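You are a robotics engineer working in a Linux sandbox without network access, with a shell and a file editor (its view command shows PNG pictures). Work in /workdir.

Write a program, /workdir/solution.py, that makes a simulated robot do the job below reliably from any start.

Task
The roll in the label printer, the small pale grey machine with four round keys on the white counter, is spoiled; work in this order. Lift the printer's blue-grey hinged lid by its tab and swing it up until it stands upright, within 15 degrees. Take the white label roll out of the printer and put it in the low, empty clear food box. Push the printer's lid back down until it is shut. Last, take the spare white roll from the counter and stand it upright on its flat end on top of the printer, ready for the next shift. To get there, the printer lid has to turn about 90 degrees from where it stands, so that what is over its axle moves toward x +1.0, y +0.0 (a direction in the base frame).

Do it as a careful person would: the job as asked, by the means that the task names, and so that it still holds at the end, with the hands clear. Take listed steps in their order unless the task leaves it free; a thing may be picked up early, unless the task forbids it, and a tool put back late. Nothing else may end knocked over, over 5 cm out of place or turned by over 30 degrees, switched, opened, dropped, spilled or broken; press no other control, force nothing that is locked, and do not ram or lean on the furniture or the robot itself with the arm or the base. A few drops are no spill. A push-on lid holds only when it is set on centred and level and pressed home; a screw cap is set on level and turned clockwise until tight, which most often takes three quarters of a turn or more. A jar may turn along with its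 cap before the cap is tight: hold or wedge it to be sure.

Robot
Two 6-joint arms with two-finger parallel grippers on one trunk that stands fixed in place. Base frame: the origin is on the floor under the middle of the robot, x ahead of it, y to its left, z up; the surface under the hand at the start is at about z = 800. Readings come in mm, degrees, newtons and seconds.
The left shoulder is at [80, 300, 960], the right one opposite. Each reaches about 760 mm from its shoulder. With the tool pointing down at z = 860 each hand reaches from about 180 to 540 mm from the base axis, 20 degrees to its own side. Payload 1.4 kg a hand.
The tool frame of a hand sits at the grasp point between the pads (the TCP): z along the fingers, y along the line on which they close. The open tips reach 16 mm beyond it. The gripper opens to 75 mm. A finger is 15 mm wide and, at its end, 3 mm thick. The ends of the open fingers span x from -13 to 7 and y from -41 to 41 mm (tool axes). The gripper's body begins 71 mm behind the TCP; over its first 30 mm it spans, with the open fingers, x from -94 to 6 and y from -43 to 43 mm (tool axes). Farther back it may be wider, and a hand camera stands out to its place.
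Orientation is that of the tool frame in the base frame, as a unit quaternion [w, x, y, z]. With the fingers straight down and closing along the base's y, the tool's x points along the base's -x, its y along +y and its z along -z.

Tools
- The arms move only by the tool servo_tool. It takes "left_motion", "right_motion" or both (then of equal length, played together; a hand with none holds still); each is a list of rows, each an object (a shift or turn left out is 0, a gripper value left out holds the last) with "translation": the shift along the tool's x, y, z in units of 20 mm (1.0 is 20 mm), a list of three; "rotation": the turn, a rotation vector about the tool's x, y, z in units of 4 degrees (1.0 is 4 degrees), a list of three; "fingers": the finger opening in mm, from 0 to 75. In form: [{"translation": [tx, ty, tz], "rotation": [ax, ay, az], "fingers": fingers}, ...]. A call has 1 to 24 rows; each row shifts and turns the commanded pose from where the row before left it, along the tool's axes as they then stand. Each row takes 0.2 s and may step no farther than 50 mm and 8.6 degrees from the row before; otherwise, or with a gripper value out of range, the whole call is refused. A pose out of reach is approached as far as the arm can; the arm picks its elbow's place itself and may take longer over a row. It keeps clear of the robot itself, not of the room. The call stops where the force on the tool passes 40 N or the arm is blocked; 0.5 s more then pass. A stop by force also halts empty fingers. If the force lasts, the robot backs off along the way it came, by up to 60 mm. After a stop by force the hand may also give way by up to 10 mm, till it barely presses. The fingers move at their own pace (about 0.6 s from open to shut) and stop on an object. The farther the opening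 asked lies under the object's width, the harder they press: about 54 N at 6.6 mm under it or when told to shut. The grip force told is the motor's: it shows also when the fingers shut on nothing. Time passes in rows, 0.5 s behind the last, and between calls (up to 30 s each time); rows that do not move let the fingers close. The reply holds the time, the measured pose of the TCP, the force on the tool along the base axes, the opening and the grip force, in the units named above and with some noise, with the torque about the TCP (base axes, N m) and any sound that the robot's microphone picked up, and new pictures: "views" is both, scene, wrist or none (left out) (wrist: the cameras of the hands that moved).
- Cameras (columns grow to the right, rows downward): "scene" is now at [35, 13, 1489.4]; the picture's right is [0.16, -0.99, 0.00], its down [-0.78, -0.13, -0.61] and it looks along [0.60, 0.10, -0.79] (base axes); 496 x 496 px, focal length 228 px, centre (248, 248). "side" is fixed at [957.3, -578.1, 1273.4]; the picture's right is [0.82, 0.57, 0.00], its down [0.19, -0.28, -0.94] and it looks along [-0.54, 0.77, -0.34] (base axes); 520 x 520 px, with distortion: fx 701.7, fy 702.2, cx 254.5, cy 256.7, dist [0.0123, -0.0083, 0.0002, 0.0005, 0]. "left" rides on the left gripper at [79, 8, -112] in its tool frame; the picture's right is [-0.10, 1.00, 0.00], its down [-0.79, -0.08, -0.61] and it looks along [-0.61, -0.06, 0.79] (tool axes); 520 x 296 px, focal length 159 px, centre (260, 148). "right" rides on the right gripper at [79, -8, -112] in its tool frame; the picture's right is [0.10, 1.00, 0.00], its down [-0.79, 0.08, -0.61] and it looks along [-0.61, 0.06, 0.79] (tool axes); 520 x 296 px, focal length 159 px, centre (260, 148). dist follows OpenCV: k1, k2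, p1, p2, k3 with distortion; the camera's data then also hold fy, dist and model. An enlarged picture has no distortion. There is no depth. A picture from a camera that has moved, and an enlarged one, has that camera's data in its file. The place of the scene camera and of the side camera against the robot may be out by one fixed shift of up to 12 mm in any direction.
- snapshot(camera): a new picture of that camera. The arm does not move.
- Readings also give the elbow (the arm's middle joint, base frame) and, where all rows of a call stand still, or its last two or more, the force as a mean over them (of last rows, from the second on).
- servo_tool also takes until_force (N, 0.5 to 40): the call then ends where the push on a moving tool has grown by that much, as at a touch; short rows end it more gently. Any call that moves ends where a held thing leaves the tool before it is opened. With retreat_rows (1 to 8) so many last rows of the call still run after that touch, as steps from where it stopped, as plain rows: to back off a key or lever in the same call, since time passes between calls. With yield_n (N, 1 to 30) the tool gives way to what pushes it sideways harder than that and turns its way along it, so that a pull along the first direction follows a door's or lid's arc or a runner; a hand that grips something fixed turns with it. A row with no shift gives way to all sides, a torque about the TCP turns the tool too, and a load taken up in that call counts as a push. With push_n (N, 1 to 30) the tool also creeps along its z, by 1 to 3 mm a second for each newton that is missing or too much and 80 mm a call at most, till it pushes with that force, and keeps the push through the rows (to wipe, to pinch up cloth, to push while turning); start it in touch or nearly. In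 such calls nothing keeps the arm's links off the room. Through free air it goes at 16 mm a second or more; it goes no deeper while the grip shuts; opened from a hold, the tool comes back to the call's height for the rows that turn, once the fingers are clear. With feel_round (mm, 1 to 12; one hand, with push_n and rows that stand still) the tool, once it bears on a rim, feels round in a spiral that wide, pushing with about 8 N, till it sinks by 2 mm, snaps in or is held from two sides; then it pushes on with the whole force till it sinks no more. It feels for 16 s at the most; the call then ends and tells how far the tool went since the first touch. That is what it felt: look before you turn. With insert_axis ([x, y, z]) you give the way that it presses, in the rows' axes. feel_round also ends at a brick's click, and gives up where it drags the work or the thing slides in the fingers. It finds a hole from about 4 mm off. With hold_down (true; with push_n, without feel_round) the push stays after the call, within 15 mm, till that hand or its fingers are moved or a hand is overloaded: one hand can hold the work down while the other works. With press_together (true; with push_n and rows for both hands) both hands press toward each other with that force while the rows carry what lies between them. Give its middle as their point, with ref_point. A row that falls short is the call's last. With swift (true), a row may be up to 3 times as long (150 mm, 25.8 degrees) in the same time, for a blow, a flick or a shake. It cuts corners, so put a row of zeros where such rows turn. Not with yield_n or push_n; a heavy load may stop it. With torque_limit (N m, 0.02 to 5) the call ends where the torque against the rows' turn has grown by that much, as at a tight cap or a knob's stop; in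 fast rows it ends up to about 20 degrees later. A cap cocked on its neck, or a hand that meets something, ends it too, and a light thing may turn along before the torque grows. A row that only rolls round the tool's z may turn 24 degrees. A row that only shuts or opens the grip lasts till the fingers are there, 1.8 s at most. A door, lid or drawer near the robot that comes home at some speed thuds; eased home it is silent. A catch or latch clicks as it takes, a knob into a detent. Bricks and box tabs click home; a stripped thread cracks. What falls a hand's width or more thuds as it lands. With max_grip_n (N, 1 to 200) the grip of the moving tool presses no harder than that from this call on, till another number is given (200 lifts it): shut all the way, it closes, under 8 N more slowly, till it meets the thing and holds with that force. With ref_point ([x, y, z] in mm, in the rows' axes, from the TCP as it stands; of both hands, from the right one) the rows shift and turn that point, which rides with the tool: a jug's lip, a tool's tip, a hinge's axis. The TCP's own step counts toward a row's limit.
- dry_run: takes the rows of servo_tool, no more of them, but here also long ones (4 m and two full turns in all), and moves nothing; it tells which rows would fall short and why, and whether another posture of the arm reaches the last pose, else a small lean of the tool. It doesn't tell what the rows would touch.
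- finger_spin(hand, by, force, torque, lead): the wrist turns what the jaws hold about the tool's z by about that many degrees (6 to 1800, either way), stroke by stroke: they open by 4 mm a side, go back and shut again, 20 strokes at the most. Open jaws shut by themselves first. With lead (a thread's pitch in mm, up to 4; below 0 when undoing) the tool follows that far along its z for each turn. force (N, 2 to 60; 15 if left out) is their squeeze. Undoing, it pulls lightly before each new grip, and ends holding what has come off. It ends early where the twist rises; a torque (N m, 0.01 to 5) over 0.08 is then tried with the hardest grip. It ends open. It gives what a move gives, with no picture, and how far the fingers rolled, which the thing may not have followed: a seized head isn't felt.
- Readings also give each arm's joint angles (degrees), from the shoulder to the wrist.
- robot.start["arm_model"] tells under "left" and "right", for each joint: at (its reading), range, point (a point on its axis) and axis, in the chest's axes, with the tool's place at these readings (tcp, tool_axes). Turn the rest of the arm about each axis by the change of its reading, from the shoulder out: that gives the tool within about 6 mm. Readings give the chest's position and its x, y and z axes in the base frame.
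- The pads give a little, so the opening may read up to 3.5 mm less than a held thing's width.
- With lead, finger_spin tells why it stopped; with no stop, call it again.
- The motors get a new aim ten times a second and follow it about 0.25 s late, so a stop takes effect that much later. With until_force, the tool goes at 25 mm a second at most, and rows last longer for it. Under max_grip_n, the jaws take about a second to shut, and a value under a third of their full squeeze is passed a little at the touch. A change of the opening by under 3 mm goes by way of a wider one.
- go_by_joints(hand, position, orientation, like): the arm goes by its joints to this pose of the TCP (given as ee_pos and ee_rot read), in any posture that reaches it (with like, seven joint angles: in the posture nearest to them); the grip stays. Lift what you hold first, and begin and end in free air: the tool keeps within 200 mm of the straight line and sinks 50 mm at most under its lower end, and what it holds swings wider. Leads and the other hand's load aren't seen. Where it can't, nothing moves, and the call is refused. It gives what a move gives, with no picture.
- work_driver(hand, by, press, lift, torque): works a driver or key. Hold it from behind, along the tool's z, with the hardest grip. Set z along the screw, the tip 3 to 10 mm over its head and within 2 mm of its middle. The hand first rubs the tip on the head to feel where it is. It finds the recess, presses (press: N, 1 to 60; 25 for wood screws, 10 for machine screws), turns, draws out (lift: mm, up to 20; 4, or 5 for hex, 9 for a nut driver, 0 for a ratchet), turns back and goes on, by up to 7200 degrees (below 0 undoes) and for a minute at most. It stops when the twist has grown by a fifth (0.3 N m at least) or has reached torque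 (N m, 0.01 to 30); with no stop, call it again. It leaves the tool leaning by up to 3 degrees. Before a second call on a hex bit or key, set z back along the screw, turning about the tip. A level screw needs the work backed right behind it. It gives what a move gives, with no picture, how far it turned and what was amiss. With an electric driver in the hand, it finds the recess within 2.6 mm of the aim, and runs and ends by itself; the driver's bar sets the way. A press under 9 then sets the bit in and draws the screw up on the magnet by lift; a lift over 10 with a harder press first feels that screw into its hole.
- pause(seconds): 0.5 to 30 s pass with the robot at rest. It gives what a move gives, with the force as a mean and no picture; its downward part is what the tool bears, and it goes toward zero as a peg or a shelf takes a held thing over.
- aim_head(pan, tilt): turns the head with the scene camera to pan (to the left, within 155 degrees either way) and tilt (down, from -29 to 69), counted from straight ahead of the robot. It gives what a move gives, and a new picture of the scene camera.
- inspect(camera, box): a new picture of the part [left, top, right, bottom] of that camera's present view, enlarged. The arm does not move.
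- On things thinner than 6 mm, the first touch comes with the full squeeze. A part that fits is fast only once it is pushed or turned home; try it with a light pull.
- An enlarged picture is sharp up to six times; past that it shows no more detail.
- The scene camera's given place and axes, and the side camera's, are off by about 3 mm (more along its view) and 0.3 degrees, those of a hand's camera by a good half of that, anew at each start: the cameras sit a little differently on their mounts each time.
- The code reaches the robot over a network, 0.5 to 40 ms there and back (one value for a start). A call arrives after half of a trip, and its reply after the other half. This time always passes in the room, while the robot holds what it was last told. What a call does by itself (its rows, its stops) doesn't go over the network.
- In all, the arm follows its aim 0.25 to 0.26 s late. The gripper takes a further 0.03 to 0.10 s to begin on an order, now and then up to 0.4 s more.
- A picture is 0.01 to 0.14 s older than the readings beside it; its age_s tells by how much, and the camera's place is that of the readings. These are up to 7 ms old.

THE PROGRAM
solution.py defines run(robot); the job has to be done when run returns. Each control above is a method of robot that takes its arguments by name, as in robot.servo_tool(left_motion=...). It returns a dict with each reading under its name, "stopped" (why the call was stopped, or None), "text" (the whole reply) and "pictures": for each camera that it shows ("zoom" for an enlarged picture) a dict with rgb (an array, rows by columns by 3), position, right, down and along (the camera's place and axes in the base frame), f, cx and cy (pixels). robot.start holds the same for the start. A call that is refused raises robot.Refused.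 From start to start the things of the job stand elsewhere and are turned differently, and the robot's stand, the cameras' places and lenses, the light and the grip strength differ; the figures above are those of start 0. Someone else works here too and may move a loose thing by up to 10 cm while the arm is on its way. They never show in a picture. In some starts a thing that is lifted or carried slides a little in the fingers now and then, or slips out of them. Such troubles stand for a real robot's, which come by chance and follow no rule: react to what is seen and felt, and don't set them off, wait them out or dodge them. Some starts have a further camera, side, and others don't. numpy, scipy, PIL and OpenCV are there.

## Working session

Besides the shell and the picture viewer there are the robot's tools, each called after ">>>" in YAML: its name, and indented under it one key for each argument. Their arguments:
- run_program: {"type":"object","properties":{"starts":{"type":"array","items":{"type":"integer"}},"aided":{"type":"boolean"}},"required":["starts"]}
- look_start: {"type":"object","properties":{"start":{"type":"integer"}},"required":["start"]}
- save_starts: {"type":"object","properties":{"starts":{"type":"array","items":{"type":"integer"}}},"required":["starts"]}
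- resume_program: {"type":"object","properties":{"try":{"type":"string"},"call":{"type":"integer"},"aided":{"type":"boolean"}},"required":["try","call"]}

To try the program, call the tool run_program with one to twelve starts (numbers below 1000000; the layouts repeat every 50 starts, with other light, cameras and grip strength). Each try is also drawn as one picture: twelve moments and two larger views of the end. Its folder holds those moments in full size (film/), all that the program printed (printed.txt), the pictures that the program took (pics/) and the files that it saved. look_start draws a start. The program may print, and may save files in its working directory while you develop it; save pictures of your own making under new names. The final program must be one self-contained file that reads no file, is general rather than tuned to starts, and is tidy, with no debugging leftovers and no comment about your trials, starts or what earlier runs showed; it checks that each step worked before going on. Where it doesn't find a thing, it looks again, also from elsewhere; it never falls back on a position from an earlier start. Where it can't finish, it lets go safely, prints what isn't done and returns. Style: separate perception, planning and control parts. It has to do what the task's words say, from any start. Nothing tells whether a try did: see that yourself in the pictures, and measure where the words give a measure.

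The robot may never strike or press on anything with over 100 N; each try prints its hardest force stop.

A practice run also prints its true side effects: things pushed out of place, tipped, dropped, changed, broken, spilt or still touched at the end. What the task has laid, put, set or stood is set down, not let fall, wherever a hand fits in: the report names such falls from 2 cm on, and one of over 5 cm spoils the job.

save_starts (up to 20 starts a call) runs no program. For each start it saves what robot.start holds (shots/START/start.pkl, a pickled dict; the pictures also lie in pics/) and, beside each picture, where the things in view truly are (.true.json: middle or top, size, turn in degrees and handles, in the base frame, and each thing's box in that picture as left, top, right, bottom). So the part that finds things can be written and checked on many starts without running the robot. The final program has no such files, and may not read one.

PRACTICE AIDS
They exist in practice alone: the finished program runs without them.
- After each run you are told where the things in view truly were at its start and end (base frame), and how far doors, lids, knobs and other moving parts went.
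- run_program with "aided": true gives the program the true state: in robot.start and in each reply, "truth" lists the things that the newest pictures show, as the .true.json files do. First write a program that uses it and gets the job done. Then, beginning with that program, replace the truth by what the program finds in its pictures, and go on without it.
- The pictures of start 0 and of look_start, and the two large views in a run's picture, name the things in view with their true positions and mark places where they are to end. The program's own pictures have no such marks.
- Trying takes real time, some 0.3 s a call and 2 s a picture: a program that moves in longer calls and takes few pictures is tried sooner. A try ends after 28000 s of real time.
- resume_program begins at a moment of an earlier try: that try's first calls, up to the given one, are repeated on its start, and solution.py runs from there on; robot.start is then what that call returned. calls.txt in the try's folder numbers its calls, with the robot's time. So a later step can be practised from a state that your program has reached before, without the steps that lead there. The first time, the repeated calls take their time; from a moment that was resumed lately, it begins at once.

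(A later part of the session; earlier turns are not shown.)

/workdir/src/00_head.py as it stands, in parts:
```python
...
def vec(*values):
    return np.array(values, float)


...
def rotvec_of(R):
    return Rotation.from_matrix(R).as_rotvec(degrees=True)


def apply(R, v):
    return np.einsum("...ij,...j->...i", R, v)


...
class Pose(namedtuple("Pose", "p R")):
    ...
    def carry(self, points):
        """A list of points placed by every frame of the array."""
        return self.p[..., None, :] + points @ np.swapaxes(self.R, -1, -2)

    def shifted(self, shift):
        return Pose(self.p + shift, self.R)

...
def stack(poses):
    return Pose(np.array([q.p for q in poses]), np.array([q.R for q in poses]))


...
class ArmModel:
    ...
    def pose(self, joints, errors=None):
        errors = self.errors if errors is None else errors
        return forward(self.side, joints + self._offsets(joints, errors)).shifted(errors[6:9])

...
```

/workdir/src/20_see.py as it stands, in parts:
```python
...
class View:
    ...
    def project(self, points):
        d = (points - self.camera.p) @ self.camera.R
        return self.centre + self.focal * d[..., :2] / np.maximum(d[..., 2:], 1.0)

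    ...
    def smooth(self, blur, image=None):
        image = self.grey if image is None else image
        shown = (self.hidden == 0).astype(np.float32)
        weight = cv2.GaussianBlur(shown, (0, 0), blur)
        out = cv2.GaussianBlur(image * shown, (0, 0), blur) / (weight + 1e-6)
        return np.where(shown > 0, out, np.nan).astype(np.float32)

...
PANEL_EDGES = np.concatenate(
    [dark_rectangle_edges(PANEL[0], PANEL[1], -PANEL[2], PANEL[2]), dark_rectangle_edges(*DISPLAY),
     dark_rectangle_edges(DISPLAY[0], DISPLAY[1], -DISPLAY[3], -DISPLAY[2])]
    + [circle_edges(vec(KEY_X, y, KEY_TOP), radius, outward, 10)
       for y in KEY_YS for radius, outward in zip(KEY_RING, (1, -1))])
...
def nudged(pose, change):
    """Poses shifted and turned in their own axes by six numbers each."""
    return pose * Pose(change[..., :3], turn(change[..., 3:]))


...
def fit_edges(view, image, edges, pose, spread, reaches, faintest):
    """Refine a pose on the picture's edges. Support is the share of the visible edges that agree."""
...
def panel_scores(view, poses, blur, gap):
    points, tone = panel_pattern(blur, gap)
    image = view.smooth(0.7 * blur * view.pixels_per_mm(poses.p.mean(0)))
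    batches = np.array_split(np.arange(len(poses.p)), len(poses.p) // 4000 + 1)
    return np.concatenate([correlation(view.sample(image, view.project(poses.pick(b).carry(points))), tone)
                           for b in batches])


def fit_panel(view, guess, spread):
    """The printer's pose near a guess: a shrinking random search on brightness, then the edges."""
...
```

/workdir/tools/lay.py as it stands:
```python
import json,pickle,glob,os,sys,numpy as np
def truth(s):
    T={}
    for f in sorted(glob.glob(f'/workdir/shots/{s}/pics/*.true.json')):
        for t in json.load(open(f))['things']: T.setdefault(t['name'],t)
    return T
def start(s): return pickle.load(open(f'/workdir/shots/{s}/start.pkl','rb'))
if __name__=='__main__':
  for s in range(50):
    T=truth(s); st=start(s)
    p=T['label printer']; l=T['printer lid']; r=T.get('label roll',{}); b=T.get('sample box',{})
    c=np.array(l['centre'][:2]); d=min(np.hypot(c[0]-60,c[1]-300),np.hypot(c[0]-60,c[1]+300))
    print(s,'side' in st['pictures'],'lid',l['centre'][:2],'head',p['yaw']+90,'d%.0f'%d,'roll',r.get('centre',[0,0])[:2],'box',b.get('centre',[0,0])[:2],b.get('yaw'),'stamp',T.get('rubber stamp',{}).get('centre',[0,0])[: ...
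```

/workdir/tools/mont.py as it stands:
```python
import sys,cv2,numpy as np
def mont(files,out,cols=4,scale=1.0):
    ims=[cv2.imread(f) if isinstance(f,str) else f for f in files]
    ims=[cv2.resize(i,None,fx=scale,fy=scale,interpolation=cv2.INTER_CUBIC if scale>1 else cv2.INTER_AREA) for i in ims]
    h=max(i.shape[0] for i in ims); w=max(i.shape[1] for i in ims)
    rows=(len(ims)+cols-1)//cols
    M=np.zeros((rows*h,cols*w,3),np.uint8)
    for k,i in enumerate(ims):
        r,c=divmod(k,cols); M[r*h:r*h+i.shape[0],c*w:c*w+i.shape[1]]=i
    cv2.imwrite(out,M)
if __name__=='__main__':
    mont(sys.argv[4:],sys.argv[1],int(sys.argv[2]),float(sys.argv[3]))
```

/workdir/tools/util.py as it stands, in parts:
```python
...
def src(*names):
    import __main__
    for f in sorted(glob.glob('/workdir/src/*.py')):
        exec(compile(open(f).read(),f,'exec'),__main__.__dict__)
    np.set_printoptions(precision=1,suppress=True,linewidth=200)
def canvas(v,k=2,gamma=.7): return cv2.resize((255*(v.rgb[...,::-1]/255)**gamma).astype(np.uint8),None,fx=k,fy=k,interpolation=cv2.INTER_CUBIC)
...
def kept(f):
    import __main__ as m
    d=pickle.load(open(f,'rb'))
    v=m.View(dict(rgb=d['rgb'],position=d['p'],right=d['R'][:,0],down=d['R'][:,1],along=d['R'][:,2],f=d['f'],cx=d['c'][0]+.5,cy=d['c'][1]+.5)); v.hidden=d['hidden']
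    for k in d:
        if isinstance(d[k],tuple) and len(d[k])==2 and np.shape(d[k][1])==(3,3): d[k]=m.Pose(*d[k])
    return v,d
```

>>> run_program:
  starts: [9,82,3]
  aided: true

```text
start 9: the program ran to its end; ended at 301 s after 168 calls; force stops 0; side effects: none; picture: runs/013_start9/film.png
truly, at the start (base frame, mm): printer lid middle [491.0, 62.0, 889.0], turned to -0.0 degrees (shut 0.0, open 105.0); sample box middle [473.0, 274.0, 830.0], turned -49.0 degrees; label roll middle [472.0, -134.0, 829.0], turned -149.0 degrees; label printer middle [427.0, 58.0, 842.0], turned -87.0 degrees; ink pad middle [550.0, -280.0, 808.0], turned -90.0 degrees; biscuit price key middle [364.0, 111.0, 887.0], slid to -0.0 (shut 0.0, open 2.0); rusk price key middle [366.0, 74.0, 887.0], slid to -0.0 (shut 0.0, open 2.0); rubber stamp middle [550.0, -140.0, 839.0], turned -90.0 degrees; shop scale tare button middle [646.0, 310.0, 864.0], slid to -0.0 (shut 0.0, open 2.0); sweets price key middle [368.0, 36.0, 887.0], slid to -0.0 (shut 0.0, open 2.0); old price card middle [647.0, -290.0, 800.0], turned -90.0 degrees; left counter drawer middle [470.0, 210.0, 645.0], slid to 0.0 (shut 0.0, open 380.0); print key middle [370.0, -1.0, 887.0], slid to -0.0 (shut 0.0, open 2.0); right counter drawer middle [470.0, -470.0, 645.0], slid to 0.0 (shut 0.0, open 380.0); empty roll core middle [625.0, -95.0, 808.0], turned -150.0 degrees; sweets scoop middle [720.0, -290.0, 821.0], turned -90.0 degrees
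truly, at the end (base frame, mm): printer lid middle [491.0, 62.0, 889.0], turned to -0.0 degrees (shut 0.0, open 105.0); label roll middle [469.0, 272.0, 831.0], turned 41.0 degrees; sample box middle [473.0, 274.0, 830.0], turned -49.0 degrees; label roll middle [492.0, 63.0, 919.0], turned -137.0 degrees; label printer middle [427.0, 58.0, 842.0], turned -87.0 degrees; microfibre cloth middle [471.0, -631.0, 803.0], its own corners [[305.0, -461.0, 803.0], [303.0, -785.0, 804.0], [626.0, -793.0, 803.0], [628.0, -470.0, 805.0]], 100% lying open; biscuit price key middle [364.0, 111.0, 887.0], slid to -0.0 (shut 0.0, open 2.0); ink pad middle [550.0, -280.0, 808.0], turned -90.0 degrees; scan key middle [465.0, 710.0, 829.0], slid to -0.0 (shut 0.0, open 2.0); price checker middle [480.0, 710.0, 814.0], turned -90.0 degrees; rusk price key middle [366.0, 74.0, 887.0], slid to -0.0 (shut 0.0, open 2.0); right counter drawer middle [470.0, -470.0, 645.0], slid to 0.0 (shut 0.0, open 380.0); sweets price key middle [368.0, 36.0, 887.0], slid to -0.0 (shut 0.0, open 2.0); shop scale tare button middle [646.0, 310.0, 864.0], slid to -0.0 (shut 0.0, open 2.0)
truly, parts that move: printer lid turns from 0 (shut) to 105 (open) degrees: -0 at the start, -0 to 89 on the way, -0 at the end; biscuit price key slides from 0 (shut) to 2 (open) mm: -0 at the start, -0 to -0 on the way, -0 at the end; rusk price key slides from 0 (shut) to 2 (open) mm: -0 at the start, -0 to -0 on the way, -0 at the end; shop scale tare button slides from 0 (shut) to 2 (open) mm: -0 at the start, -0 to -0 on the way, -0 at the end; sweets price key slides from 0 (shut) to 2 (open) mm: -0 at the start, -0 to -0 on the way, -0 at the end; left counter drawer slides from 0 (shut) to 380 (open) mm: 0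 at the start, 0 to 0 on the way, 0 at the end; print key slides from 0 (shut) to 2 (open) mm: -0 at the start, -0 to -0 on the way, -0 at the end; right counter drawer slides from 0 (shut) to 380 (open) mm: 0 at the start, 0 to 0 on the way, 0 at the end
Done.

start 82: the program ran to its end; ended at 174 s after 70 calls; force stops 0; side effects: none; picture: runs/013_start82/film.png
truly, at the start (base frame, mm): printer lid middle [574.0, 122.0, 889.0], turned to -0.0 degrees (shut 0.0, open 105.0); sample box middle [484.0, 358.0, 830.0], turned 154.0 degrees; label roll middle [570.0, -158.0, 829.0], turned 175.0 degrees; label printer middle [555.0, 60.0, 842.0], turned -17.0 degrees; ink pad middle [650.0, -280.0, 808.0], turned -90.0 degrees; biscuit price key middle [484.0, 19.0, 887.0], slid to -0.0 (shut 0.0, open 2.0); rubber stamp middle [650.0, -140.0, 839.0], turned -90.0 degrees; left counter drawer middle [570.0, 210.0, 645.0], slid to 0.0 (shut 0.0, open 380.0); rusk price key middle [520.0, 9.0, 887.0], slid to -0.0 (shut 0.0, open 2.0); sweets price key middle [556.0, -2.0, 887.0], slid to -0.0 (shut 0.0, open 2.0); right counter drawer middle [570.0, -470.0, 645.0], slid to 0.0 (shut 0.0, open 380.0); print key middle [592.0, -13.0, 887.0], slid to -0.0 (shut 0.0, open 2.0); shop scale tare button middle [746.0, 310.0, 864.0], slid to -0.0 (shut 0.0, open 2.0); old price card middle [747.0, -290.0, 800.0], turned -90.0 degrees; microfibre cloth middle [571.0, -631.0, 803.0], its own corners [[405.0, -461.0, 803.0], [403.0, -785.0, 804.0], [726.0, -793.0, 803.0], [728.0, -470.0, 805.0]], 100% lying open; empty roll core middle [725.0, -95.0, 808.0], turned -150.0 degrees
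truly, at the end (base frame, mm): printer lid middle [574.0, 122.0, 889.0], turned to -0.0 degrees (shut 0.0, open 105.0); sample box middle [484.0, 358.0, 830.0], turned 154.0 degrees; label roll middle [570.0, -158.0, 829.0], turned 175.0 degrees; label printer middle [555.0, 60.0, 842.0], turned -17.0 degrees; microfibre cloth middle [571.0, -631.0, 803.0], its own corners [[405.0, -461.0, 803.0], [403.0, -785.0, 804.0], [726.0, -793.0, 803.0], [728.0, -470.0, 805.0]], 100% lying open
truly, parts that move: printer lid turns from 0 (shut) to 105 (open) degrees: -0 at the start, -0 to -0 on the way, -0 at the end; biscuit price key slides from 0 (shut) to 2 (open) mm: -0 at the start, -0 to -0 on the way, -0 at the end; left counter drawer slides from 0 (shut) to 380 (open) mm: 0 at the start, 0 to 0 on the way, 0 at the end; rusk price key slides from 0 (shut) to 2 (open) mm: -0 at the start, -0 to -0 on the way, -0 at the end; sweets price key slides from 0 (shut) to 2 (open) mm: -0 at the start, -0 to -0 on the way, -0 at the end; right counter drawer slides from 0 (shut) to 380 (open) mm: 0 at the start, 0 to 0 on the way, 0 at the end; print key slides from 0 (shut) to 2 (open) mm: -0 at the start, -0 to -0 on the way, -0 at the end; shop scale tare button slides from 0 (shut) to 2 (open) mm: -0 at the start, -0 to -0 on the way, -0 at the end
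the right hand doesn't see the printer where it was
the right hand doesn't see the printer where it was
the right hand doesn't see the printer where it was
the right hand doesn't see the printer where it was
Stopped: too many tries. Not done: opening the lid; putting the old roll in the box; shutting the lid; standing the spare roll on the printer.

start 3: the program ran to its end; ended at 320 s after 175 calls; force stops 0; side effects: none; picture: runs/013_start3/film.png
truly, at the start (base frame, mm): printer lid middle [546.0, -5.0, 889.0], turned to -0.0 degrees (shut 0.0, open 105.0); sample box middle [561.0, 231.0, 830.0], turned 74.0 degrees; label roll middle [519.0, -187.0, 829.0], turned -152.0 degrees; label printer middle [482.0, -6.0, 842.0], turned -89.0 degrees; ink pad middle [600.0, -330.0, 808.0], turned -90.0 degrees; rubber stamp middle [600.0, -190.0, 839.0], turned -90.0 degrees; print key middle [423.0, -64.0, 887.0], slid to -0.0 (shut 0.0, open 2.0); biscuit price key middle [421.0, 48.0, 887.0], slid to -0.0 (shut 0.0, open 2.0); sweets price key middle [422.0, -27.0, 887.0], slid to -0.0 (shut 0.0, open 2.0); rusk price key middle [422.0, 11.0, 887.0], slid to -0.0 (shut 0.0, open 2.0); shop scale tare button middle [696.0, 260.0, 864.0], slid to -0.0 (shut 0.0, open 2.0); left counter drawer middle [520.0, 160.0, 645.0], slid to 0.0 (shut 0.0, open 380.0); old price card middle [697.0, -340.0, 800.0], turned -90.0 degrees; empty roll core middle [674.0, -145.0, 808.0], turned -135.0 degrees; right counter drawer middle [520.0, -520.0, 645.0], slid to 0.0 (shut 0.0, open 380.0); label printer cord middle [700.0, -113.0, 820.0]
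truly, at the end (base frame, mm): printer lid middle [546.0, -5.0, 889.0], turned to -0.0 degrees (shut 0.0, open 105.0); label roll middle [563.0, 238.0, 831.0], turned -16.0 degrees; sample box middle [555.0, 235.0, 830.0], turned 74.0 degrees; label roll middle [504.0, -190.0, 829.0], turned -150.0 degrees; label printer middle [482.0, -6.0, 842.0], turned -89.0 degrees; scan key middle [515.0, 660.0, 829.0], slid to -0.0 (shut 0.0, open 2.0); price checker middle [530.0, 660.0, 814.0], turned -90.0 degrees; ink pad middle [600.0, -330.0, 808.0], turned -90.0 degrees; microfibre cloth middle [521.0, -681.0, 803.0], its own corners [[355.0, -511.0, 803.0], [353.0, -835.0, 804.0], [676.0, -843.0, 803.0], [678.0, -520.0, 805.0]], 100% lying open; print key middle [423.0, -64.0, 887.0], slid to -0.0 (shut 0.0, open 2.0)
truly, parts that move: printer lid turns from 0 (shut) to 105 (open) degrees: -0 at the start, -0 to 95.2 on the way, -0 at the end; print key slides from 0 (shut) to 2 (open) mm: -0 at the start, -0 to -0 on the way, -0 at the end; biscuit price key slides from 0 (shut) to 2 (open) mm: -0 at the start, -0 to -0 on the way, -0 at the end; sweets price key slides from 0 (shut) to 2 (open) mm: -0 at the start, -0 to -0 on the way, -0 at the end; rusk price key slides from 0 (shut) to 2 (open) mm: -0 at the start, -0 to -0 on the way, -0 at the end; shop scale tare button slides from 0 (shut) to 2 (open) mm: -0 at the start, -0 to -0 on the way, -0 at the end; left counter drawer slides from 0 (shut) to 380 (open) mm: 0 at the start, 0 to 0 on the way, 0 at the end; right counter drawer slides from 0 (shut) to 380 (open) mm: 0 at the start, 0 to 0 on the way, 0 at the end
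the right arm was stopped: stopped in row 11 (right hand): the held thing left the tool; the commanded pose is now the measured one
Done.
```

```bash
cd /workdir; tail -n +26 runs/013_start9/log.txt
```

```text
 30      . enter l at [437.1  65.6 909.1] miss [ 0.2  0.4 -1.4] trim [ 0.4  0.3 -5.6] F [-2.  1.  2.] w 75.0
 31      . grip l at [437.9  65.5 908.1] miss [ 0.9  0.2 -2.4] trim [ 0.4  0.3 -5.6] F [-2.  3.  0.] w 49.9
 32          TRUE printer lid [([544, 65, 947], 83.5, '')]
 33          TRUE printer lid [([549, 65, 947], 88.7, '')]
 34    release_tab left
 36   stand_back 
 36    plan_transit left P[ 544.2   71.6 1048.8]/-176.7 P[ 240.  450. 1010.]/-140.0 74.90 -> plan(left strain 0.73 cost 0.82 [  0.5   0.8 -18.4  35.   -0.1   1.1  -0.2]) [3.4s]
 38   find_printer 
 39          TRUE label roll [([494, 62, 839], 3, 90)]
 39    fit_panel P[378.7  62.4 885. ]/3.3 -> fit(P[378.8  62.4 885. ]/3.3 1.00) 
 39    lid_angle P[378.8  62.4 885. ]/3.3 -> 87.50 1.93 
 39  discard_old_roll 
 39   take_from_bay 
 39    plan_pick left P[489.1  68.7 839. ]/3.3 -> plan(left strain 0.02 cost 0.30 [26.7  4.   0.2  0.4  0.5  8.3  0.9  4.7  0.4  1.1  0.1 14.   0.6]) hold([ 4.   0.  26.7]) 
 42    fit_panel P[378.8  62.4 885. ]/3.3 -> fit(P[379.   62.2 885.1]/3.4 0.99) 
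 42    plan_pick left P[489.2  68.7 839.1]/3.3 -> plan(left strain 0.00 cost 0.29 [26.6  4.9 -0.2 -0.7  0.4  8.9  0.5  7.5 -0.1 -0.2  0.1  8.1  0.3]) hold([ 4.9  0.  26.6]) [3.2s]
 43    grasp left hold([ 4.9  0.  26.6])
 55       . enter l at [479.5  67.3 864.7] miss [ 0.  -0.8  0.4] trim [ 0.3  2.7 -7.2] F [-0. -1.  2.] w 74.9
 56       . grip l at [480.7  68.1 864.7] miss [ 1.2 -0.1  0.4] trim [ 0.3  2.7 -7.2] F [-1. -1.  2.] w 57.8
 57           TRUE label roll [([474, 67, 884], 161, 91)]
 57   -> left
 57   put_in_box left
 57    plan_place left hold([ 4.9  0.  26.6]) -> plan(left strain 0.00 cost 0.00 [0.6 0.1 1.5 1.  0.8 0.4]) 
 58          TRUE label roll [([457, 263, 898], 95, 91)]
 60    find_box 110 -> m([461.5 281.4 800.8] ax[0.0, -0.0, 1.0] h130 0.72) m([465.8 329.4 802.1] ax[0.0, -0.0, 1.0] h38 0.42) m([510.9 278.  800.8] ax[-0.0, -0.0, 1.0] h40 0.38) 
 60    set_down left
 61           TRUE label roll [([452, 264, 898], 105, 91)]
 62           TRUE label roll [([455, 263, 909], 88, 91)]
 64           TRUE label roll [([461, 265, 888], 22, 90)]
 65           TRUE label roll [([460, 266, 879], 21, 89)]
 66           TRUE label roll [([465, 271, 855], 27, 90)]
 68           TRUE label roll [([467, 270, 839], 26, 90)]
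 69           TRUE label roll [([469, 271, 831], 29, 90)]
 70       . enter l at [454.  274.1 855.8] miss [ 1.2 -0.3  2.2] trim [ 2.5  2.7 -4.4] F [ 1. -2.  4.] w 57.8
 72   stand_back 
 74  shut_lid 
 74   swing_lid 5.00
 74    plan_cage left P[378.8  62.4 885. ]/3.3 87.50 5.00 -> plan(left strain 0.01 cost 0.27 [ 41.9  17.9 101.3  69.   -4.5 -77.1  53.9  -1.2 -33.2  70.4  77.9]) 
 74    plan_cage right P[378.8  62.4 885. ]/3.3 87.50 5.00 -> plan(right strain 0.06 cost 0.25 [ 37.1  15.5  98.8 -64.8  -1.5  72.3  64.5  -5.6  39.8  67.4 -77. ]) 
 78    fit_panel P[378.8  62.4 885. ]/3.3 -> fit(P[379.9  56.4 883.3]/0.8 0.97) 
 81    fit_panel P[378.8  62.4 885. ]/3.3 -> fit(P[378.3  59.3 885.1]/3.2 0.95) 
 84    fit_panel P[378.8  62.4 885. ]/3.3 -> fit(P[381.2  60.9 884.9]/3.0 1.00) 
 87    fit_panel P[378.8  62.4 885. ]/3.3 -> fit(P[379.   62.3 885.2]/3.3 0.92) 
 87    plan_cage right P[378.9  62.3 885.1]/3.3 87.50 5.00 -> plan(right strain 0.07 cost 0.31 [ 39.9  15.2  97.6 -70.4   1.4  74.8  78.7  -9.3  38.   71.  -76.8]) 
 87    enter_cage right plan(right strain 0.07 cost 0.31 [ 39.9  15.2  97.6 -70.4   1.4  74.8  78.7  -9.3  38.   71.  -76.8])
100       . enter r at [544.9   1.7 983.7] miss [-0.9  0.2 -1.9] trim [ 2.1  0.4 -3.9] F [-4. -2.  1.] w 40.0
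100    swing_cage right plan(right strain 0.07 cost 0.31 [ 39.9  15.2  97.6 -70.4   1.4  74.8  78.7  -9.3  38.   71.  -76.8])
101           TRUE printer lid [([492, 62, 897], 8.1, '')]
104           TRUE printer lid [([491, 62, 889], -0, '')]
104           !! None ['heard: click']
104   press_lid 
104    plan_press left P[378.8  62.4 885. ]/3.3 -> plan(left strain 0.00 cost 0.00 [-96.2  52.   32.2  24.8]) 
104    plan_press right P[378.8  62.4 885. ]/3.3 -> plan(right strain 0.00 cost 0.00 [-95.8 -52.   41.   25.1]) 
109    fit_panel P[378.8  62.4 885. ]/3.3 -> fit(P[377.8  61.8 885.3]/3.2 0.99) 
109    plan_press left P[378.1  61.8 885.3]/3.2 -> plan(left strain 0.00 cost 0.00 [-96.2  52.   32.2  24.8]) 
125      . enter l at [445.  118.  907.7] miss [ 0.1  0.3 -2. ] trim [-0.7  1.5 -6.5] F [-0.  0.  2.] w 0.0
127   stand_back 
130   find_printer 
131    fit_panel P[378.8  62.4 885. ]/3.3 -> fit(P[378.7  62.4 885. ]/3.3 1.00) 
131    lid_angle P[378.7  62.4 885. ]/3.3 -> 0.00 2.09 
131  stand_spare_roll 
131   take right spare
131    plan_pick right P[ 466.7 -127.3  829. ]/0.0 -> plan(right strain 0.00 cost 0.00 [39.5  6.  -0.3 -2.4  0.5  0.1  0.6 17.5 -0.8  3.3  0.5]) hold([0.8 0.  4.6]) 
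134    find_rolls 110 800.00 False -> m([ 462.5 -128.3  826.9] ax[0.0, -0.0, 1.0] h-0 0.68) m([ 462.9 -128.   826.7] ax[-0.0, 0.0, 1.0] h-0 0.68) m([572.  -19.9 828.5] ax[-0.0, -0.0, 1.0] h-0 0.24) 
134    grasp right hold([0.8 0.  4.6])
148       . enter r at [ 459.3 -129.3  831.4] miss [-1.1 -0.1 -1.7] trim [ 2.6  0.5 -2.3] F [-4. -2.  0.] w 75.0
149       . grip r at [ 460.  -129.4  831.4] miss [-0.4 -0.2 -1.7] trim [ 2.6  0.5 -2.3] F [-3. -2.  1.] w 54.0
150           TRUE label roll [([455, -141, 883], -149, 2)]
150   put_on_lid right
150    plan_place right hold([0.8 0.  4.6]) -> plan(right strain 0.00 cost 0.00 [ 0.   0.1 19.1 -0.2 -0.8  0.4]) 
151          TRUE label roll [([484, 52, 966], -136, 1)]
151    set_down right
153           TRUE label roll [([484, 54, 974], -137, 1)]
156           TRUE label roll [([482, 55, 971], -137, 1)]
157           TRUE label roll [([485, 57, 951], -137, 1)]
158           TRUE label roll [([485, 57, 947], -137, 1)]
159           TRUE label roll [([488, 60, 936], -137, 1)]
160           TRUE label roll [([491, 62, 926], -137, 1)]
161           TRUE label roll [([490, 62, 924], -137, 1)]
162           TRUE label roll [([492, 63, 920], -137, 0)]
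163       . enter r at [485.   67.8 922.9] miss [1.2 0.8 0.8] trim [ 2.   1.1 -1.6] F [0. 1. 1.] w 53.7
165   stand_back 
168  END robot time 301.0 real 744 cpu 50
```

```bash
cd /workdir && sed -n 14,40p runs/013_start82/log.txt | cut -c1-220; tail -1 runs/013_start82/log.txt; echo; tail -n +10 runs/013_start3/log.txt | cut -c1-200 | grep -v "TRUE label roll" ; grep "TRUE label roll" runs/013_start3/log.txt | tail -4
```

```text
  8    find_spare 
  9     find_rolls 180 800.00 False -> m([ 574.6 -151.   828.2] ax[0.0, -0.0, 1.0] h-0 0.95) m([ 579.  -152.6  823. ] ax[0.0, 0.0, 1.0] h0 0.95) m([ 572.3 -150.4  830.9] ax[0.0, -0.0, 1.0] h0 0.94) 
  9    draw_chart 
 10  open_lid 
 10   lift_lid 
 10    plan_lift left P[546.6  26.8 885. ]/73.1 -> plan(left strain 5.07 cost 114.46 [ 5.  5.  5. 30.]) 
 10    plan_lift right P[546.6  26.8 885. ]/73.1 -> plan(right strain 0.09 cost 0.78 [52.2 64.8 75.2 63.8]) 
 10    plan_cage left P[546.6  26.8 885. ]/73.1 61.76 92.00 -> plan(left strain 0.08 cost 0.17 [ 33.6  98.3  93.2  70.7   0.9 -10.4  87.2  20.1 -26.2  73.1 -14.1]) 
 13    fit_panel P[546.6  26.8 885. ]/73.1 -> fit(P[550.4  -1.4 896.3]/72.8 0.87) 
 16    fit_panel P[546.6  26.8 885. ]/73.1 -> fit(P[543.   24.6 883.7]/72.9 0.70) 
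 19    fit_panel P[546.6  26.8 885. ]/73.1 -> fit(P[548.9  31.8 887.3]/73.4 0.94) 
 22    fit_panel P[546.6  26.8 885. ]/73.1 -> fit(P[547.7  26.4 884.7]/73.3 0.82) 
 28    fit_panel P[546.6  26.8 885. ]/73.1 -> fit(P[558.6  40.6 883. ]/72.8 0.44) 
 28    TROUBLE in lift_lid the right hand doesn't see the printer where it was
 28   stand_back 
 30   find_printer 
 31    fit_panel P[546.6  26.8 885. ]/73.1 -> fit(P[546.5  26.7 885.1]/73.1 1.00) 
 31    lid_angle P[546.5  26.7 885.1]/73.1 -> 0.50 1.99 
 31   lift_lid 
 31    plan_lift left P[546.5  26.7 885. ]/73.1 -> plan(left strain 4.59 cost 96.48 [ 5.  5.  5. 30.]) 
 31    plan_lift right P[546.5  26.7 885. ]/73.1 -> plan(right strain 0.16 cost 0.78 [52.4 62.4 75.7 64.5]) 
 31    plan_cage left P[546.5  26.7 885. ]/73.1 62.45 92.00 -> plan(left strain 0.07 cost 0.12 [ 29.   99.1  97.3  74.7  -3.2  -9.8  72.4  23.8 -47.8  32.4 -25.5]) 
 35    fit_panel P[546.5  26.7 885. ]/73.1 -> fit(P[547.1  26.5 884.9]/73.3 0.83) 
 41    fit_panel P[546.5  26.7 885. ]/73.1 -> fit(P[558.9  40.9 883.1]/72.9 0.44) 
 41    TROUBLE in lift_lid the right hand doesn't see the printer where it was
 41   stand_back 
 43   find_printer 
 70  END robot time 174.5 real 391 cpu 37

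  7     fit_panel P[442.  -4. 885.]/0.0 -> fit(P[436.4  -4.8 888.6]/1.6 1.00) 
  7     lid_angle P[436.4  -4.8 888.6]/1.6 -> 0.50 2.09 
  7    find_box 
  8     find_box 160 -> m([556.3 233.5 799.6] ax[0.0, -0.0, 1.0] h75 0.91) m([554.4 229.7 801.3] ax[-0.0, 0.0, 1.0] h75 0.78) m([561.8 253.6 799.7] ax[0.0, 0.0, 1.0] h74 0.57) 
  8    find_spare 
  9     find_rolls 180 800.00 False -> m([ 516.8 -184.5  828.4] ax[-0.0, -0.0, 1.0] h0 1.03) m([ 521.3 -120.7  828.8] ax[0.0, -0.0, 1.0] h-0 0.26) m([ 486.9 -166.4  829.4] ax[0.0, -0.0, 1.0] h0 0.26) 
  9    draw_chart 
 10  open_lid 
 10   lift_lid 
 10    plan_lift left P[436.4  -4.8 885. ]/1.6 -> plan(left strain 0.17 cost 0.20 [37.9 70.  55.9 84.5]) 
 10    plan_lift right P[436.4  -4.8 885. ]/1.6 -> plan(right strain 0.14 cost 0.18 [37.5 48.  54.8 85.1]) 
 10    plan_cage left P[436.4  -4.8 885. ]/1.6 83.06 92.00 -> plan(left strain 0.04 cost 0.15 [ 31.1  99.5  93.7  79.8  -3.8 -77.7  77.5  11.8 -76.5  85.9   6. ]) 
 13    fit_panel P[436.4  -4.8 885. ]/1.6 -> fit(P[438.4  -5.2 878.6]/2.8 1.00) 
 16    fit_panel P[436.4  -4.8 885. ]/1.6 -> fit(P[434.9  -4.1 884.9]/1.4 0.97) 
 19    fit_panel P[436.4  -4.8 885. ]/1.6 -> fit(P[439.1  -3.  885.1]/2.1 1.00) 
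 22    fit_panel P[436.4  -4.8 885. ]/1.6 -> fit(P[437.4  -4.5 884.6]/1.6 0.96) 
 26    fit_panel P[436.4  -4.8 885. ]/1.6 -> fit(P[441.8  -9.4 881.4]/1.1 0.97) 
 29    fit_panel P[436.4  -4.8 885. ]/1.6 -> fit(P[434.7  -6.  884.3]/1.6 0.95) 
 32    fit_panel P[436.4  -4.8 885. ]/1.6 -> fit(P[437.6  -5.5 885.4]/1.4 1.00) 
 35    fit_panel P[436.4  -4.8 885. ]/1.6 -> fit(P[437.1  -5.2 884.9]/1.7 1.00) 
 35    plan_lift right P[436.9  -5.1 884.9]/1.7 -> plan(right strain 0.16 cost 0.19 [37.6 62.4 55.5 84.7]) 
 35    plan_cage left P[437.   -4.7 884.7]/1.6 82.72 92.00 -> plan(left strain 0.03 cost 0.26 [ 42.6  97.8  90.1  74.6   0.2 -74.6  78.2   4.7 -63.   61.4  24.4]) 
 45      . enter r at [495.8  -3.  910. ] miss [0.9 0.4 0. ] trim [ 4.3  1.6 -2.1] F [-9. -8. -2.] w 75.1
 46      . grip r at [497.1  -5.1 909.6] miss [ 2.2 -1.7 -0.4] trim [ 4.3  1.6 -2.1] F [-3. -2. -0.] w 50.0
 47          TRUE printer lid [([597, -3, 946], 81.3, '')]
 49    enter_cage left plan(left strain 0.03 cost 0.26 [ 42.6  97.8  90.1  74.6   0.2 -74.6  78.2   4.7 -63.   61.4  24.4])
 59       . enter l at [589.   73.5 975.8] miss [-0.6 -0.8 -1.3] trim [-0.3 -0.7 -6.8] F [-2.  1.  0.] w 42.9
 59    release_tab right
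 63    swing_cage left plan(left strain 0.03 cost 0.26 [ 42.6  97.8  90.1  74.6   0.2 -74.6  78.2   4.7 -63.   61.4  24.4])
 64           TRUE printer lid [([608, -3, 947], 92.6, '')]
 65           TRUE printer lid [([610, -3, 947], 93.8, '')]
 66   stand_back 
 68   find_printer 
 69    fit_panel P[436.4  -4.8 885. ]/1.6 -> fit(P[436.4  -4.8 885. ]/1.6 1.00) 
 69    lid_angle P[436.4  -4.8 885. ]/1.6 -> 95.50 2.01 
 69  discard_old_roll 
 69   take_from_bay 
 69    plan_pick left P[546.9  -1.7 839. ]/1.6 -> plan(left strain 0.00 cost 0.40 [29.   1.7 -1.9 -2.9  0.3  5.9  0.7 -2.3  0.  -0.3  0.6 18.5  0.5]) hold([ 1.7  0.  29. ]) 
 73    fit_panel P[436.4  -4.8 885. ]/1.6 -> fit(P[435.9  -4.2 885.7]/1.5 1.00) 
 73    plan_pick left P[546.5  -1.5 839.5]/1.5 -> plan(left strain 0.04 cost 0.31 [26.3  5.   0.7  0.9  0.4  6.1  0.9 -0.1  0.9 -2.1  0.6 22.2  0.4]) hold([ 5.   0.  26.3]) 
 74    grasp left hold([ 5.   0.  26.3])
 86       . enter l at [535.7  -2.  867.3] miss [-0.4  0.1  3.1] trim [-0.1  0.7 -9.2] F [-4.  2.  2.] w 75.1
 87       . grip l at [536.1  -1.4 866.9] miss [0.  0.7 2.7] trim [-0.1  0.7 -9.2] F [-6.  4.  3.] w 57.7
 88   -> left
 88   put_in_box left
 88    plan_place left hold([ 5.   0.  26.3]) -> plan(left strain 0.00 cost 0.00 [ 0.7 -0.2 -1.6  0.6  2.8  0.4]) 
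 90          TRUE sample box [([559, 232, 830], 74, 0)]
 92    find_box 110 -> m([552.  239.7 799.5] ax[0.0, 0.0, 1.0] h74 0.80) m([555.6 250.8 798.9] ax[0.0, -0.0, 1.0] h74 0.59) m([563.  276.1 798.6] ax[0.0, 0.0, 1.0] h75 0.49) 
 92    set_down left
 93           TRUE sample box [([555, 235, 830], 74, 0)]
 94           TRUE sample box [([553, 235, 830], 74, 0)]
104           TRUE sample box [([555, 235, 830], 74, 0)]
108       . enter l at [542.1 243.8 864.7] miss [ 3.  -0.3 12.7] trim [-10.  -1. -10.] F [0. 2. 5.] w 57.4
110   stand_back 
112  shut_lid 
112   swing_lid 5.00
112    plan_cage left P[436.4  -4.8 885. ]/1.6 95.50 5.00 -> plan(left strain 0.05 cost 0.31 [ 38.8  14.5  95.4  66.8   1.5 -74.9  75.8   1.6 -11.3  61.8  84.8]) 
112    plan_cage right P[436.4  -4.8 885. ]/1.6 95.50 5.00 -> plan(right strain 0.03 cost 0.34 [ 39.   17.9  92.  -73.9  -1.2  73.7  78.5   0.2  63.9  73.1 -79.1]) 
115    fit_panel P[436.4  -4.8 885. ]/1.6 -> fit(P[435.4  -6.8 884.8]/1.4 0.97) 
115    plan_cage left P[435.7  -6.4 884.9]/1.4 95.50 5.00 -> plan(left strain 0.00 cost 0.34 [ 39.8  18.1  95.6  62.5  -3.  -73.3  79.1  -9.9 -23.   48.   76.5]) 
115    enter_cage left plan(left strain 0.00 cost 0.34 [ 39.8  18.1  95.6  62.5  -3.  -73.3  79.1  -9.9 -23.   48.   76.5])
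127       . enter l at [606.1  60.1 981.6] miss [-0.2 -0.2 -1.6] trim [ 1.2 -0.6 -7. ] F [ 0.  0. -0.] w 39.6
127    swing_cage left plan(left strain 0.00 cost 0.34 [ 39.8  18.1  95.6  62.5  -3.  -73.3  79.1  -9.9 -23.   48.   76.5])
128           TRUE printer lid [([554, -5, 917], 28.4, '')]
129           TRUE printer lid [([547, -5, 896], 7.4, '')]
132           TRUE printer lid [([546, -5, 889], -0, '')]
132           !! None ['heard: click']
132   press_lid 
132    plan_press left P[436.4  -4.8 885. ]/1.6 -> plan(left strain 0.00 cost 0.00 [-95.8  52.1 -39.7  25. ]) 
132    plan_press right P[436.4  -4.8 885. ]/1.6 -> plan(right strain 0.00 cost 0.00 [-95.9 -51.7  24.9  24.8]) 
136    fit_panel P[436.4  -4.8 885. ]/1.6 -> fit(P[435.9  -5.2 884.8]/1.6 1.00) 
136    plan_press left P[436.   -5.1 884.8]/1.6 -> plan(left strain 0.00 cost 0.00 [-96.2  52.1 -26.9  25.1]) 
153      . enter l at [503.7  48.3 909. ] miss [-0.6 -0.6 -0.2] trim [-0.3  0.5  3.4] F [ 0.  1. -1.] w 0.0
155   stand_back 
157   find_printer 
158    fit_panel P[436.4  -4.8 885. ]/1.6 -> fit(P[436.4  -4.8 885. ]/1.6 1.00) 
158    lid_angle P[436.4  -4.8 885. ]/1.6 -> 0.50 2.09 
158  stand_spare_roll 
158   take right spare
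158    plan_pick right P[ 516.8 -184.5  829. ]/0.0 -> plan(right strain 0.07 cost 0.01 [37.7  6.5 -0.4 -0.1  0.4  0.1  0.7  6.4 -0.7  1.9  0.4]) hold([0.9 0.  5.1]) [3.1s]
161    find_rolls 110 800.00 False -> m([ 514.6 -185.   827.7] ax[-0.0, -0.0, 1.0] h0 0.73) m([ 530.2 -176.6  828.7] ax[0.0, 0.0, 1.0] h0 0.27) m([ 618.7 -243.6  829.4] ax[-0.0, -0.0, 1.0] h-0 0.25) 
161    grasp right hold([0.9 0.  5.1])
171       . enter r at [ 512.7 -185.4  833.8] miss [0.4 0.3 0.2] trim [-0.5 -0.7 -5.7] F [2. 0. 2.] w 74.7
172       . grip r at [ 513.3 -185.4  832.6] miss [ 1.   0.3 -1. ] trim [-0.5 -0.7 -5.7] F [-1. -1.  2.] w 53.6
173           !! stopped in row 11 (right hand): the held thing left the tool; the commanded pose is now the measured one []
173     TROUBLE in grasp the right arm was stopped: stopped in row 11 (right hand): the held thing left the tool; the commanded pose is now the measured one
173   stand_back 
175  END robot time 320.4 real 794 cpu 51
102           TRUE label roll [([558, 240, 831], -18, 90)]
103           TRUE label roll [([561, 239, 831], -16, 90)]
108           TRUE label roll [([563, 238, 831], -14, 90)]
173           TRUE label roll [([504, -190, 829], -150, 0)]
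```

```bash
cd /workdir && sed -n '/ 87 /,/110 /p' runs/013_start3/log.txt | cut -c1-150 | grep TRUE; cat > /tmp/t4.py <<'E'
exec(open('/workdir/tools/util.py').read()); src()
ims=[]
for f in ('013_start82/v028','013_start82/v016','013_start3/v092','013_start3/v161','013_start9/v060','013_start9/v134'):
    v,d=kept(f'/workdir/runs/{f}.pkl'); im=canvas(v,1,.8); im[v.hidden>0]//=2
    if '82' in f:
        fit=fit_panel(v,d['P'],(14,14,10,3,3,3)); print(fit.support,fit.pose.p-d['P'].p, v.focal)
        for p in v.project(fit.pose.carry(PANEL_EDGES[:,0])): cv2.circle(im,tuple(int(x+.5) for x in p),1,(0,0,255),-1)
    ims.append(im)
mont(ims,'/workdir/view/a.png',2,1.0)
E
python3 /tmp/t4.py
```

```text
 88           TRUE label roll [([527, -2, 876], 159, 91)]
 89          TRUE label roll [([544, 218, 890], -27, 89)]
 90          TRUE sample box [([559, 232, 830], 74, 0)]
 90          TRUE label roll [([540, 236, 880], -23, 90)]
0.43537414965986393 [12.  13.8 -2. ] 372.8
0.6972789115646258 [-3.6 -2.2 -1.3] 337.9
```

View /workdir/view/a.png

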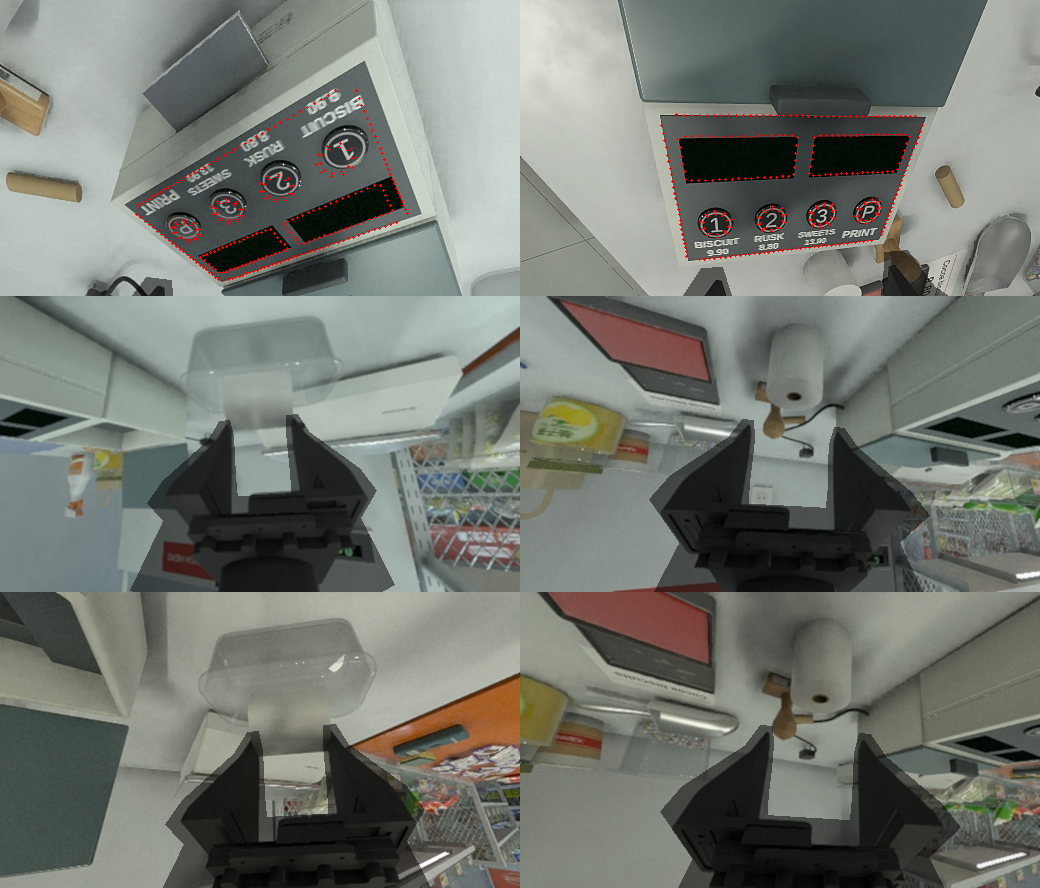

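```bash
cd /workdir && cat > /tmp/t5.py <<'E'
exec(open('/workdir/tools/util.py').read()); src()
import time
v,d=kept('/workdir/runs/013_start82/v028.pkl'); P=d['P']
for sp in ((25,25,15,3,3,3),(20,20,14,3,3,3),(20,20,14,1,1,1)):
    fit=fit_panel(v,P,sp); print(fit.support,fit.pose.p-P.p,rotvec_of(P.R.T@fit.pose.R))
x,y,z=np.meshgrid(np.arange(-42,43,6),np.arange(-42,43,6),np.arange(-28,29,7))
c=np.stack([x.ravel(),y.ravel(),z.ravel(),0*x.ravel(),0*x.ravel(),0*x.ravel()],1).astype(float)
t=time.time(); s=panel_scores(v,nudged(P,c),6,7); print(time.time()-t)
for i in np.argsort(-s)[:6]: print(apply(P.R,c[i,:3]),round(s[i],3))
E
python3 /tmp/t5.py
```

```text
0.43537414965986393 [12.  13.8 -2. ] [-1.1 -3.2 -0.3]
0.43537414965986393 [12.  13.9 -2. ] [-1.1 -3.2 -0.3]
0.4421768707482993 [ 4.7 11.5  3. ] [-1.7 -1.1 -0.8]
0.09425735473632812
[1.7 5.7 7. ] 0.924
[-5.7  1.7 14. ] 0.913
[9.2 9.7 0. ] 0.904
[ 0.  0. 14.] 0.899
[ 3.5 11.5  7. ] 0.885
[11.  15.5  0. ] 0.883
```

```bash
cd /workdir && cat > /tmp/t5.py <<'E'
exec(open('/workdir/tools/util.py').read()); src()
import time
v,d=kept('/workdir/runs/013_start82/v028.pkl'); P=d['P']
image = v.smooth(0.6, 255 * (v.grey / 255) ** 1.2)
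for sh in ((1.7,5.7,7),(-5.7,1.7,14),(0,0,14),(-10,-5,20)):
    g=P.shifted(vec(*sh)); fit=fit_panel(v,g,(3,3,3,3,3,3)); print(fit.support,fit.pose.p-P.p,rotvec_of(P.R.T@fit.pose.R),[panel_scores(v,stack([fit.pose]),b,7)[0].round(3) for b in (6,4,2,1.5)])
    f2=fit_edges(v,image,PANEL_EDGES,g,(30,30,30,9,9,9),(8,6,4,3,2,1.2,1.2),4); print('  edges',f2.support,f2.pose.p-P.p,rotvec_of(P.R.T@f2.pose.R))
random=np.random.default_rng(0); spread=vec(14,14,10,3,3,3); guess=P; view=v
mean, shape = np.zeros(6), np.diag(spread)
for blur in (6, 5, 4, 3, 2.5, 2, 1.5, 1.5):
    changes = mean + random.normal(size=(1200, 6)) @ shape.T
    scores = panel_scores(view, nudged(guess, changes), blur, 7) - 0.003 * ((changes / spread) ** 2).sum(1)
    best = changes[np.argsort(-scores)[:30]]
    mean, shape = best.mean(0), np.linalg.cholesky(1.5 * np.cov(best.T) + np.diag(spread / 100) ** 2)
    print(blur,mean,best.std(0),scores.max().round(3))
E
python3 /tmp/t5.py
```

```text
1.0 [0.2 6.7 6. ] [-1.  -3.5 -0.3] [np.float64(0.929), np.float64(0.908), np.float64(0.9), np.float64(0.897)]
  edges 1.0 [0.2 6.7 6. ] [-1.  -3.5 -0.3]
0.6870748299319728 [-1.6  3.4 10.5] [-1.3 -1.6 -0.5] [np.float64(0.925), np.float64(0.898), np.float64(0.883), np.float64(0.876)]
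  edges 1.0 [0.2 6.7 6. ] [-1.  -3.5 -0.3]
0.6972789115646258 [-1.7  3.4 10.5] [-1.2 -1.6 -0.6] [np.float64(0.925), np.float64(0.899), np.float64(0.883), np.float64(0.876)]
  edges 1.0 [0.2 6.7 6. ] [-0.9 -3.5 -0.3]
0.6904761904761905 [-1.6  3.4 10.4] [-1.4 -1.6 -0.6] [np.float64(0.925), np.float64(0.898), np.float64(0.883), np.float64(0.876)]
  edges 1.0 [0.2 6.7 6. ] [-1.  -3.5 -0.3]
6 [ 6.1  0.2  7.5 -0.5  0.1 -0.5] [5.7 3.3 5.  2.3 2.2 2.4] 0.918
5 [ 8.3 -0.8  5.2 -0.7 -1.3 -0.9] [3.2 2.2 3.  1.5 1.3 1.5] 0.905
4 [10.2 -2.2  3.3 -1.  -2.  -1. ] [2.  2.  1.9 0.9 0.7 0.9] 0.908
3 [12.5 -4.1  1.7 -0.9 -2.2 -0.4] [1.4 0.7 1.4 0.5 0.6 0.4] 0.909
2.5 [13.4 -4.4  1.2 -1.1 -2.4 -0.2] [0.7 0.3 0.7 0.3 0.3 0.2] 0.911
2 [14.  -4.6  0.8 -1.2 -2.5 -0.2] [0.3 0.2 0.4 0.2 0.2 0.2] 0.911
1.5 [14.3 -4.7  0.6 -1.3 -2.6 -0.2] [0.2 0.1 0.2 0.1 0.1 0.1] 0.91
1.5 [14.4 -4.8  0.5 -1.3 -2.6 -0.2] [0.1 0.1 0.1 0.1 0.  0.1] 0.91
```

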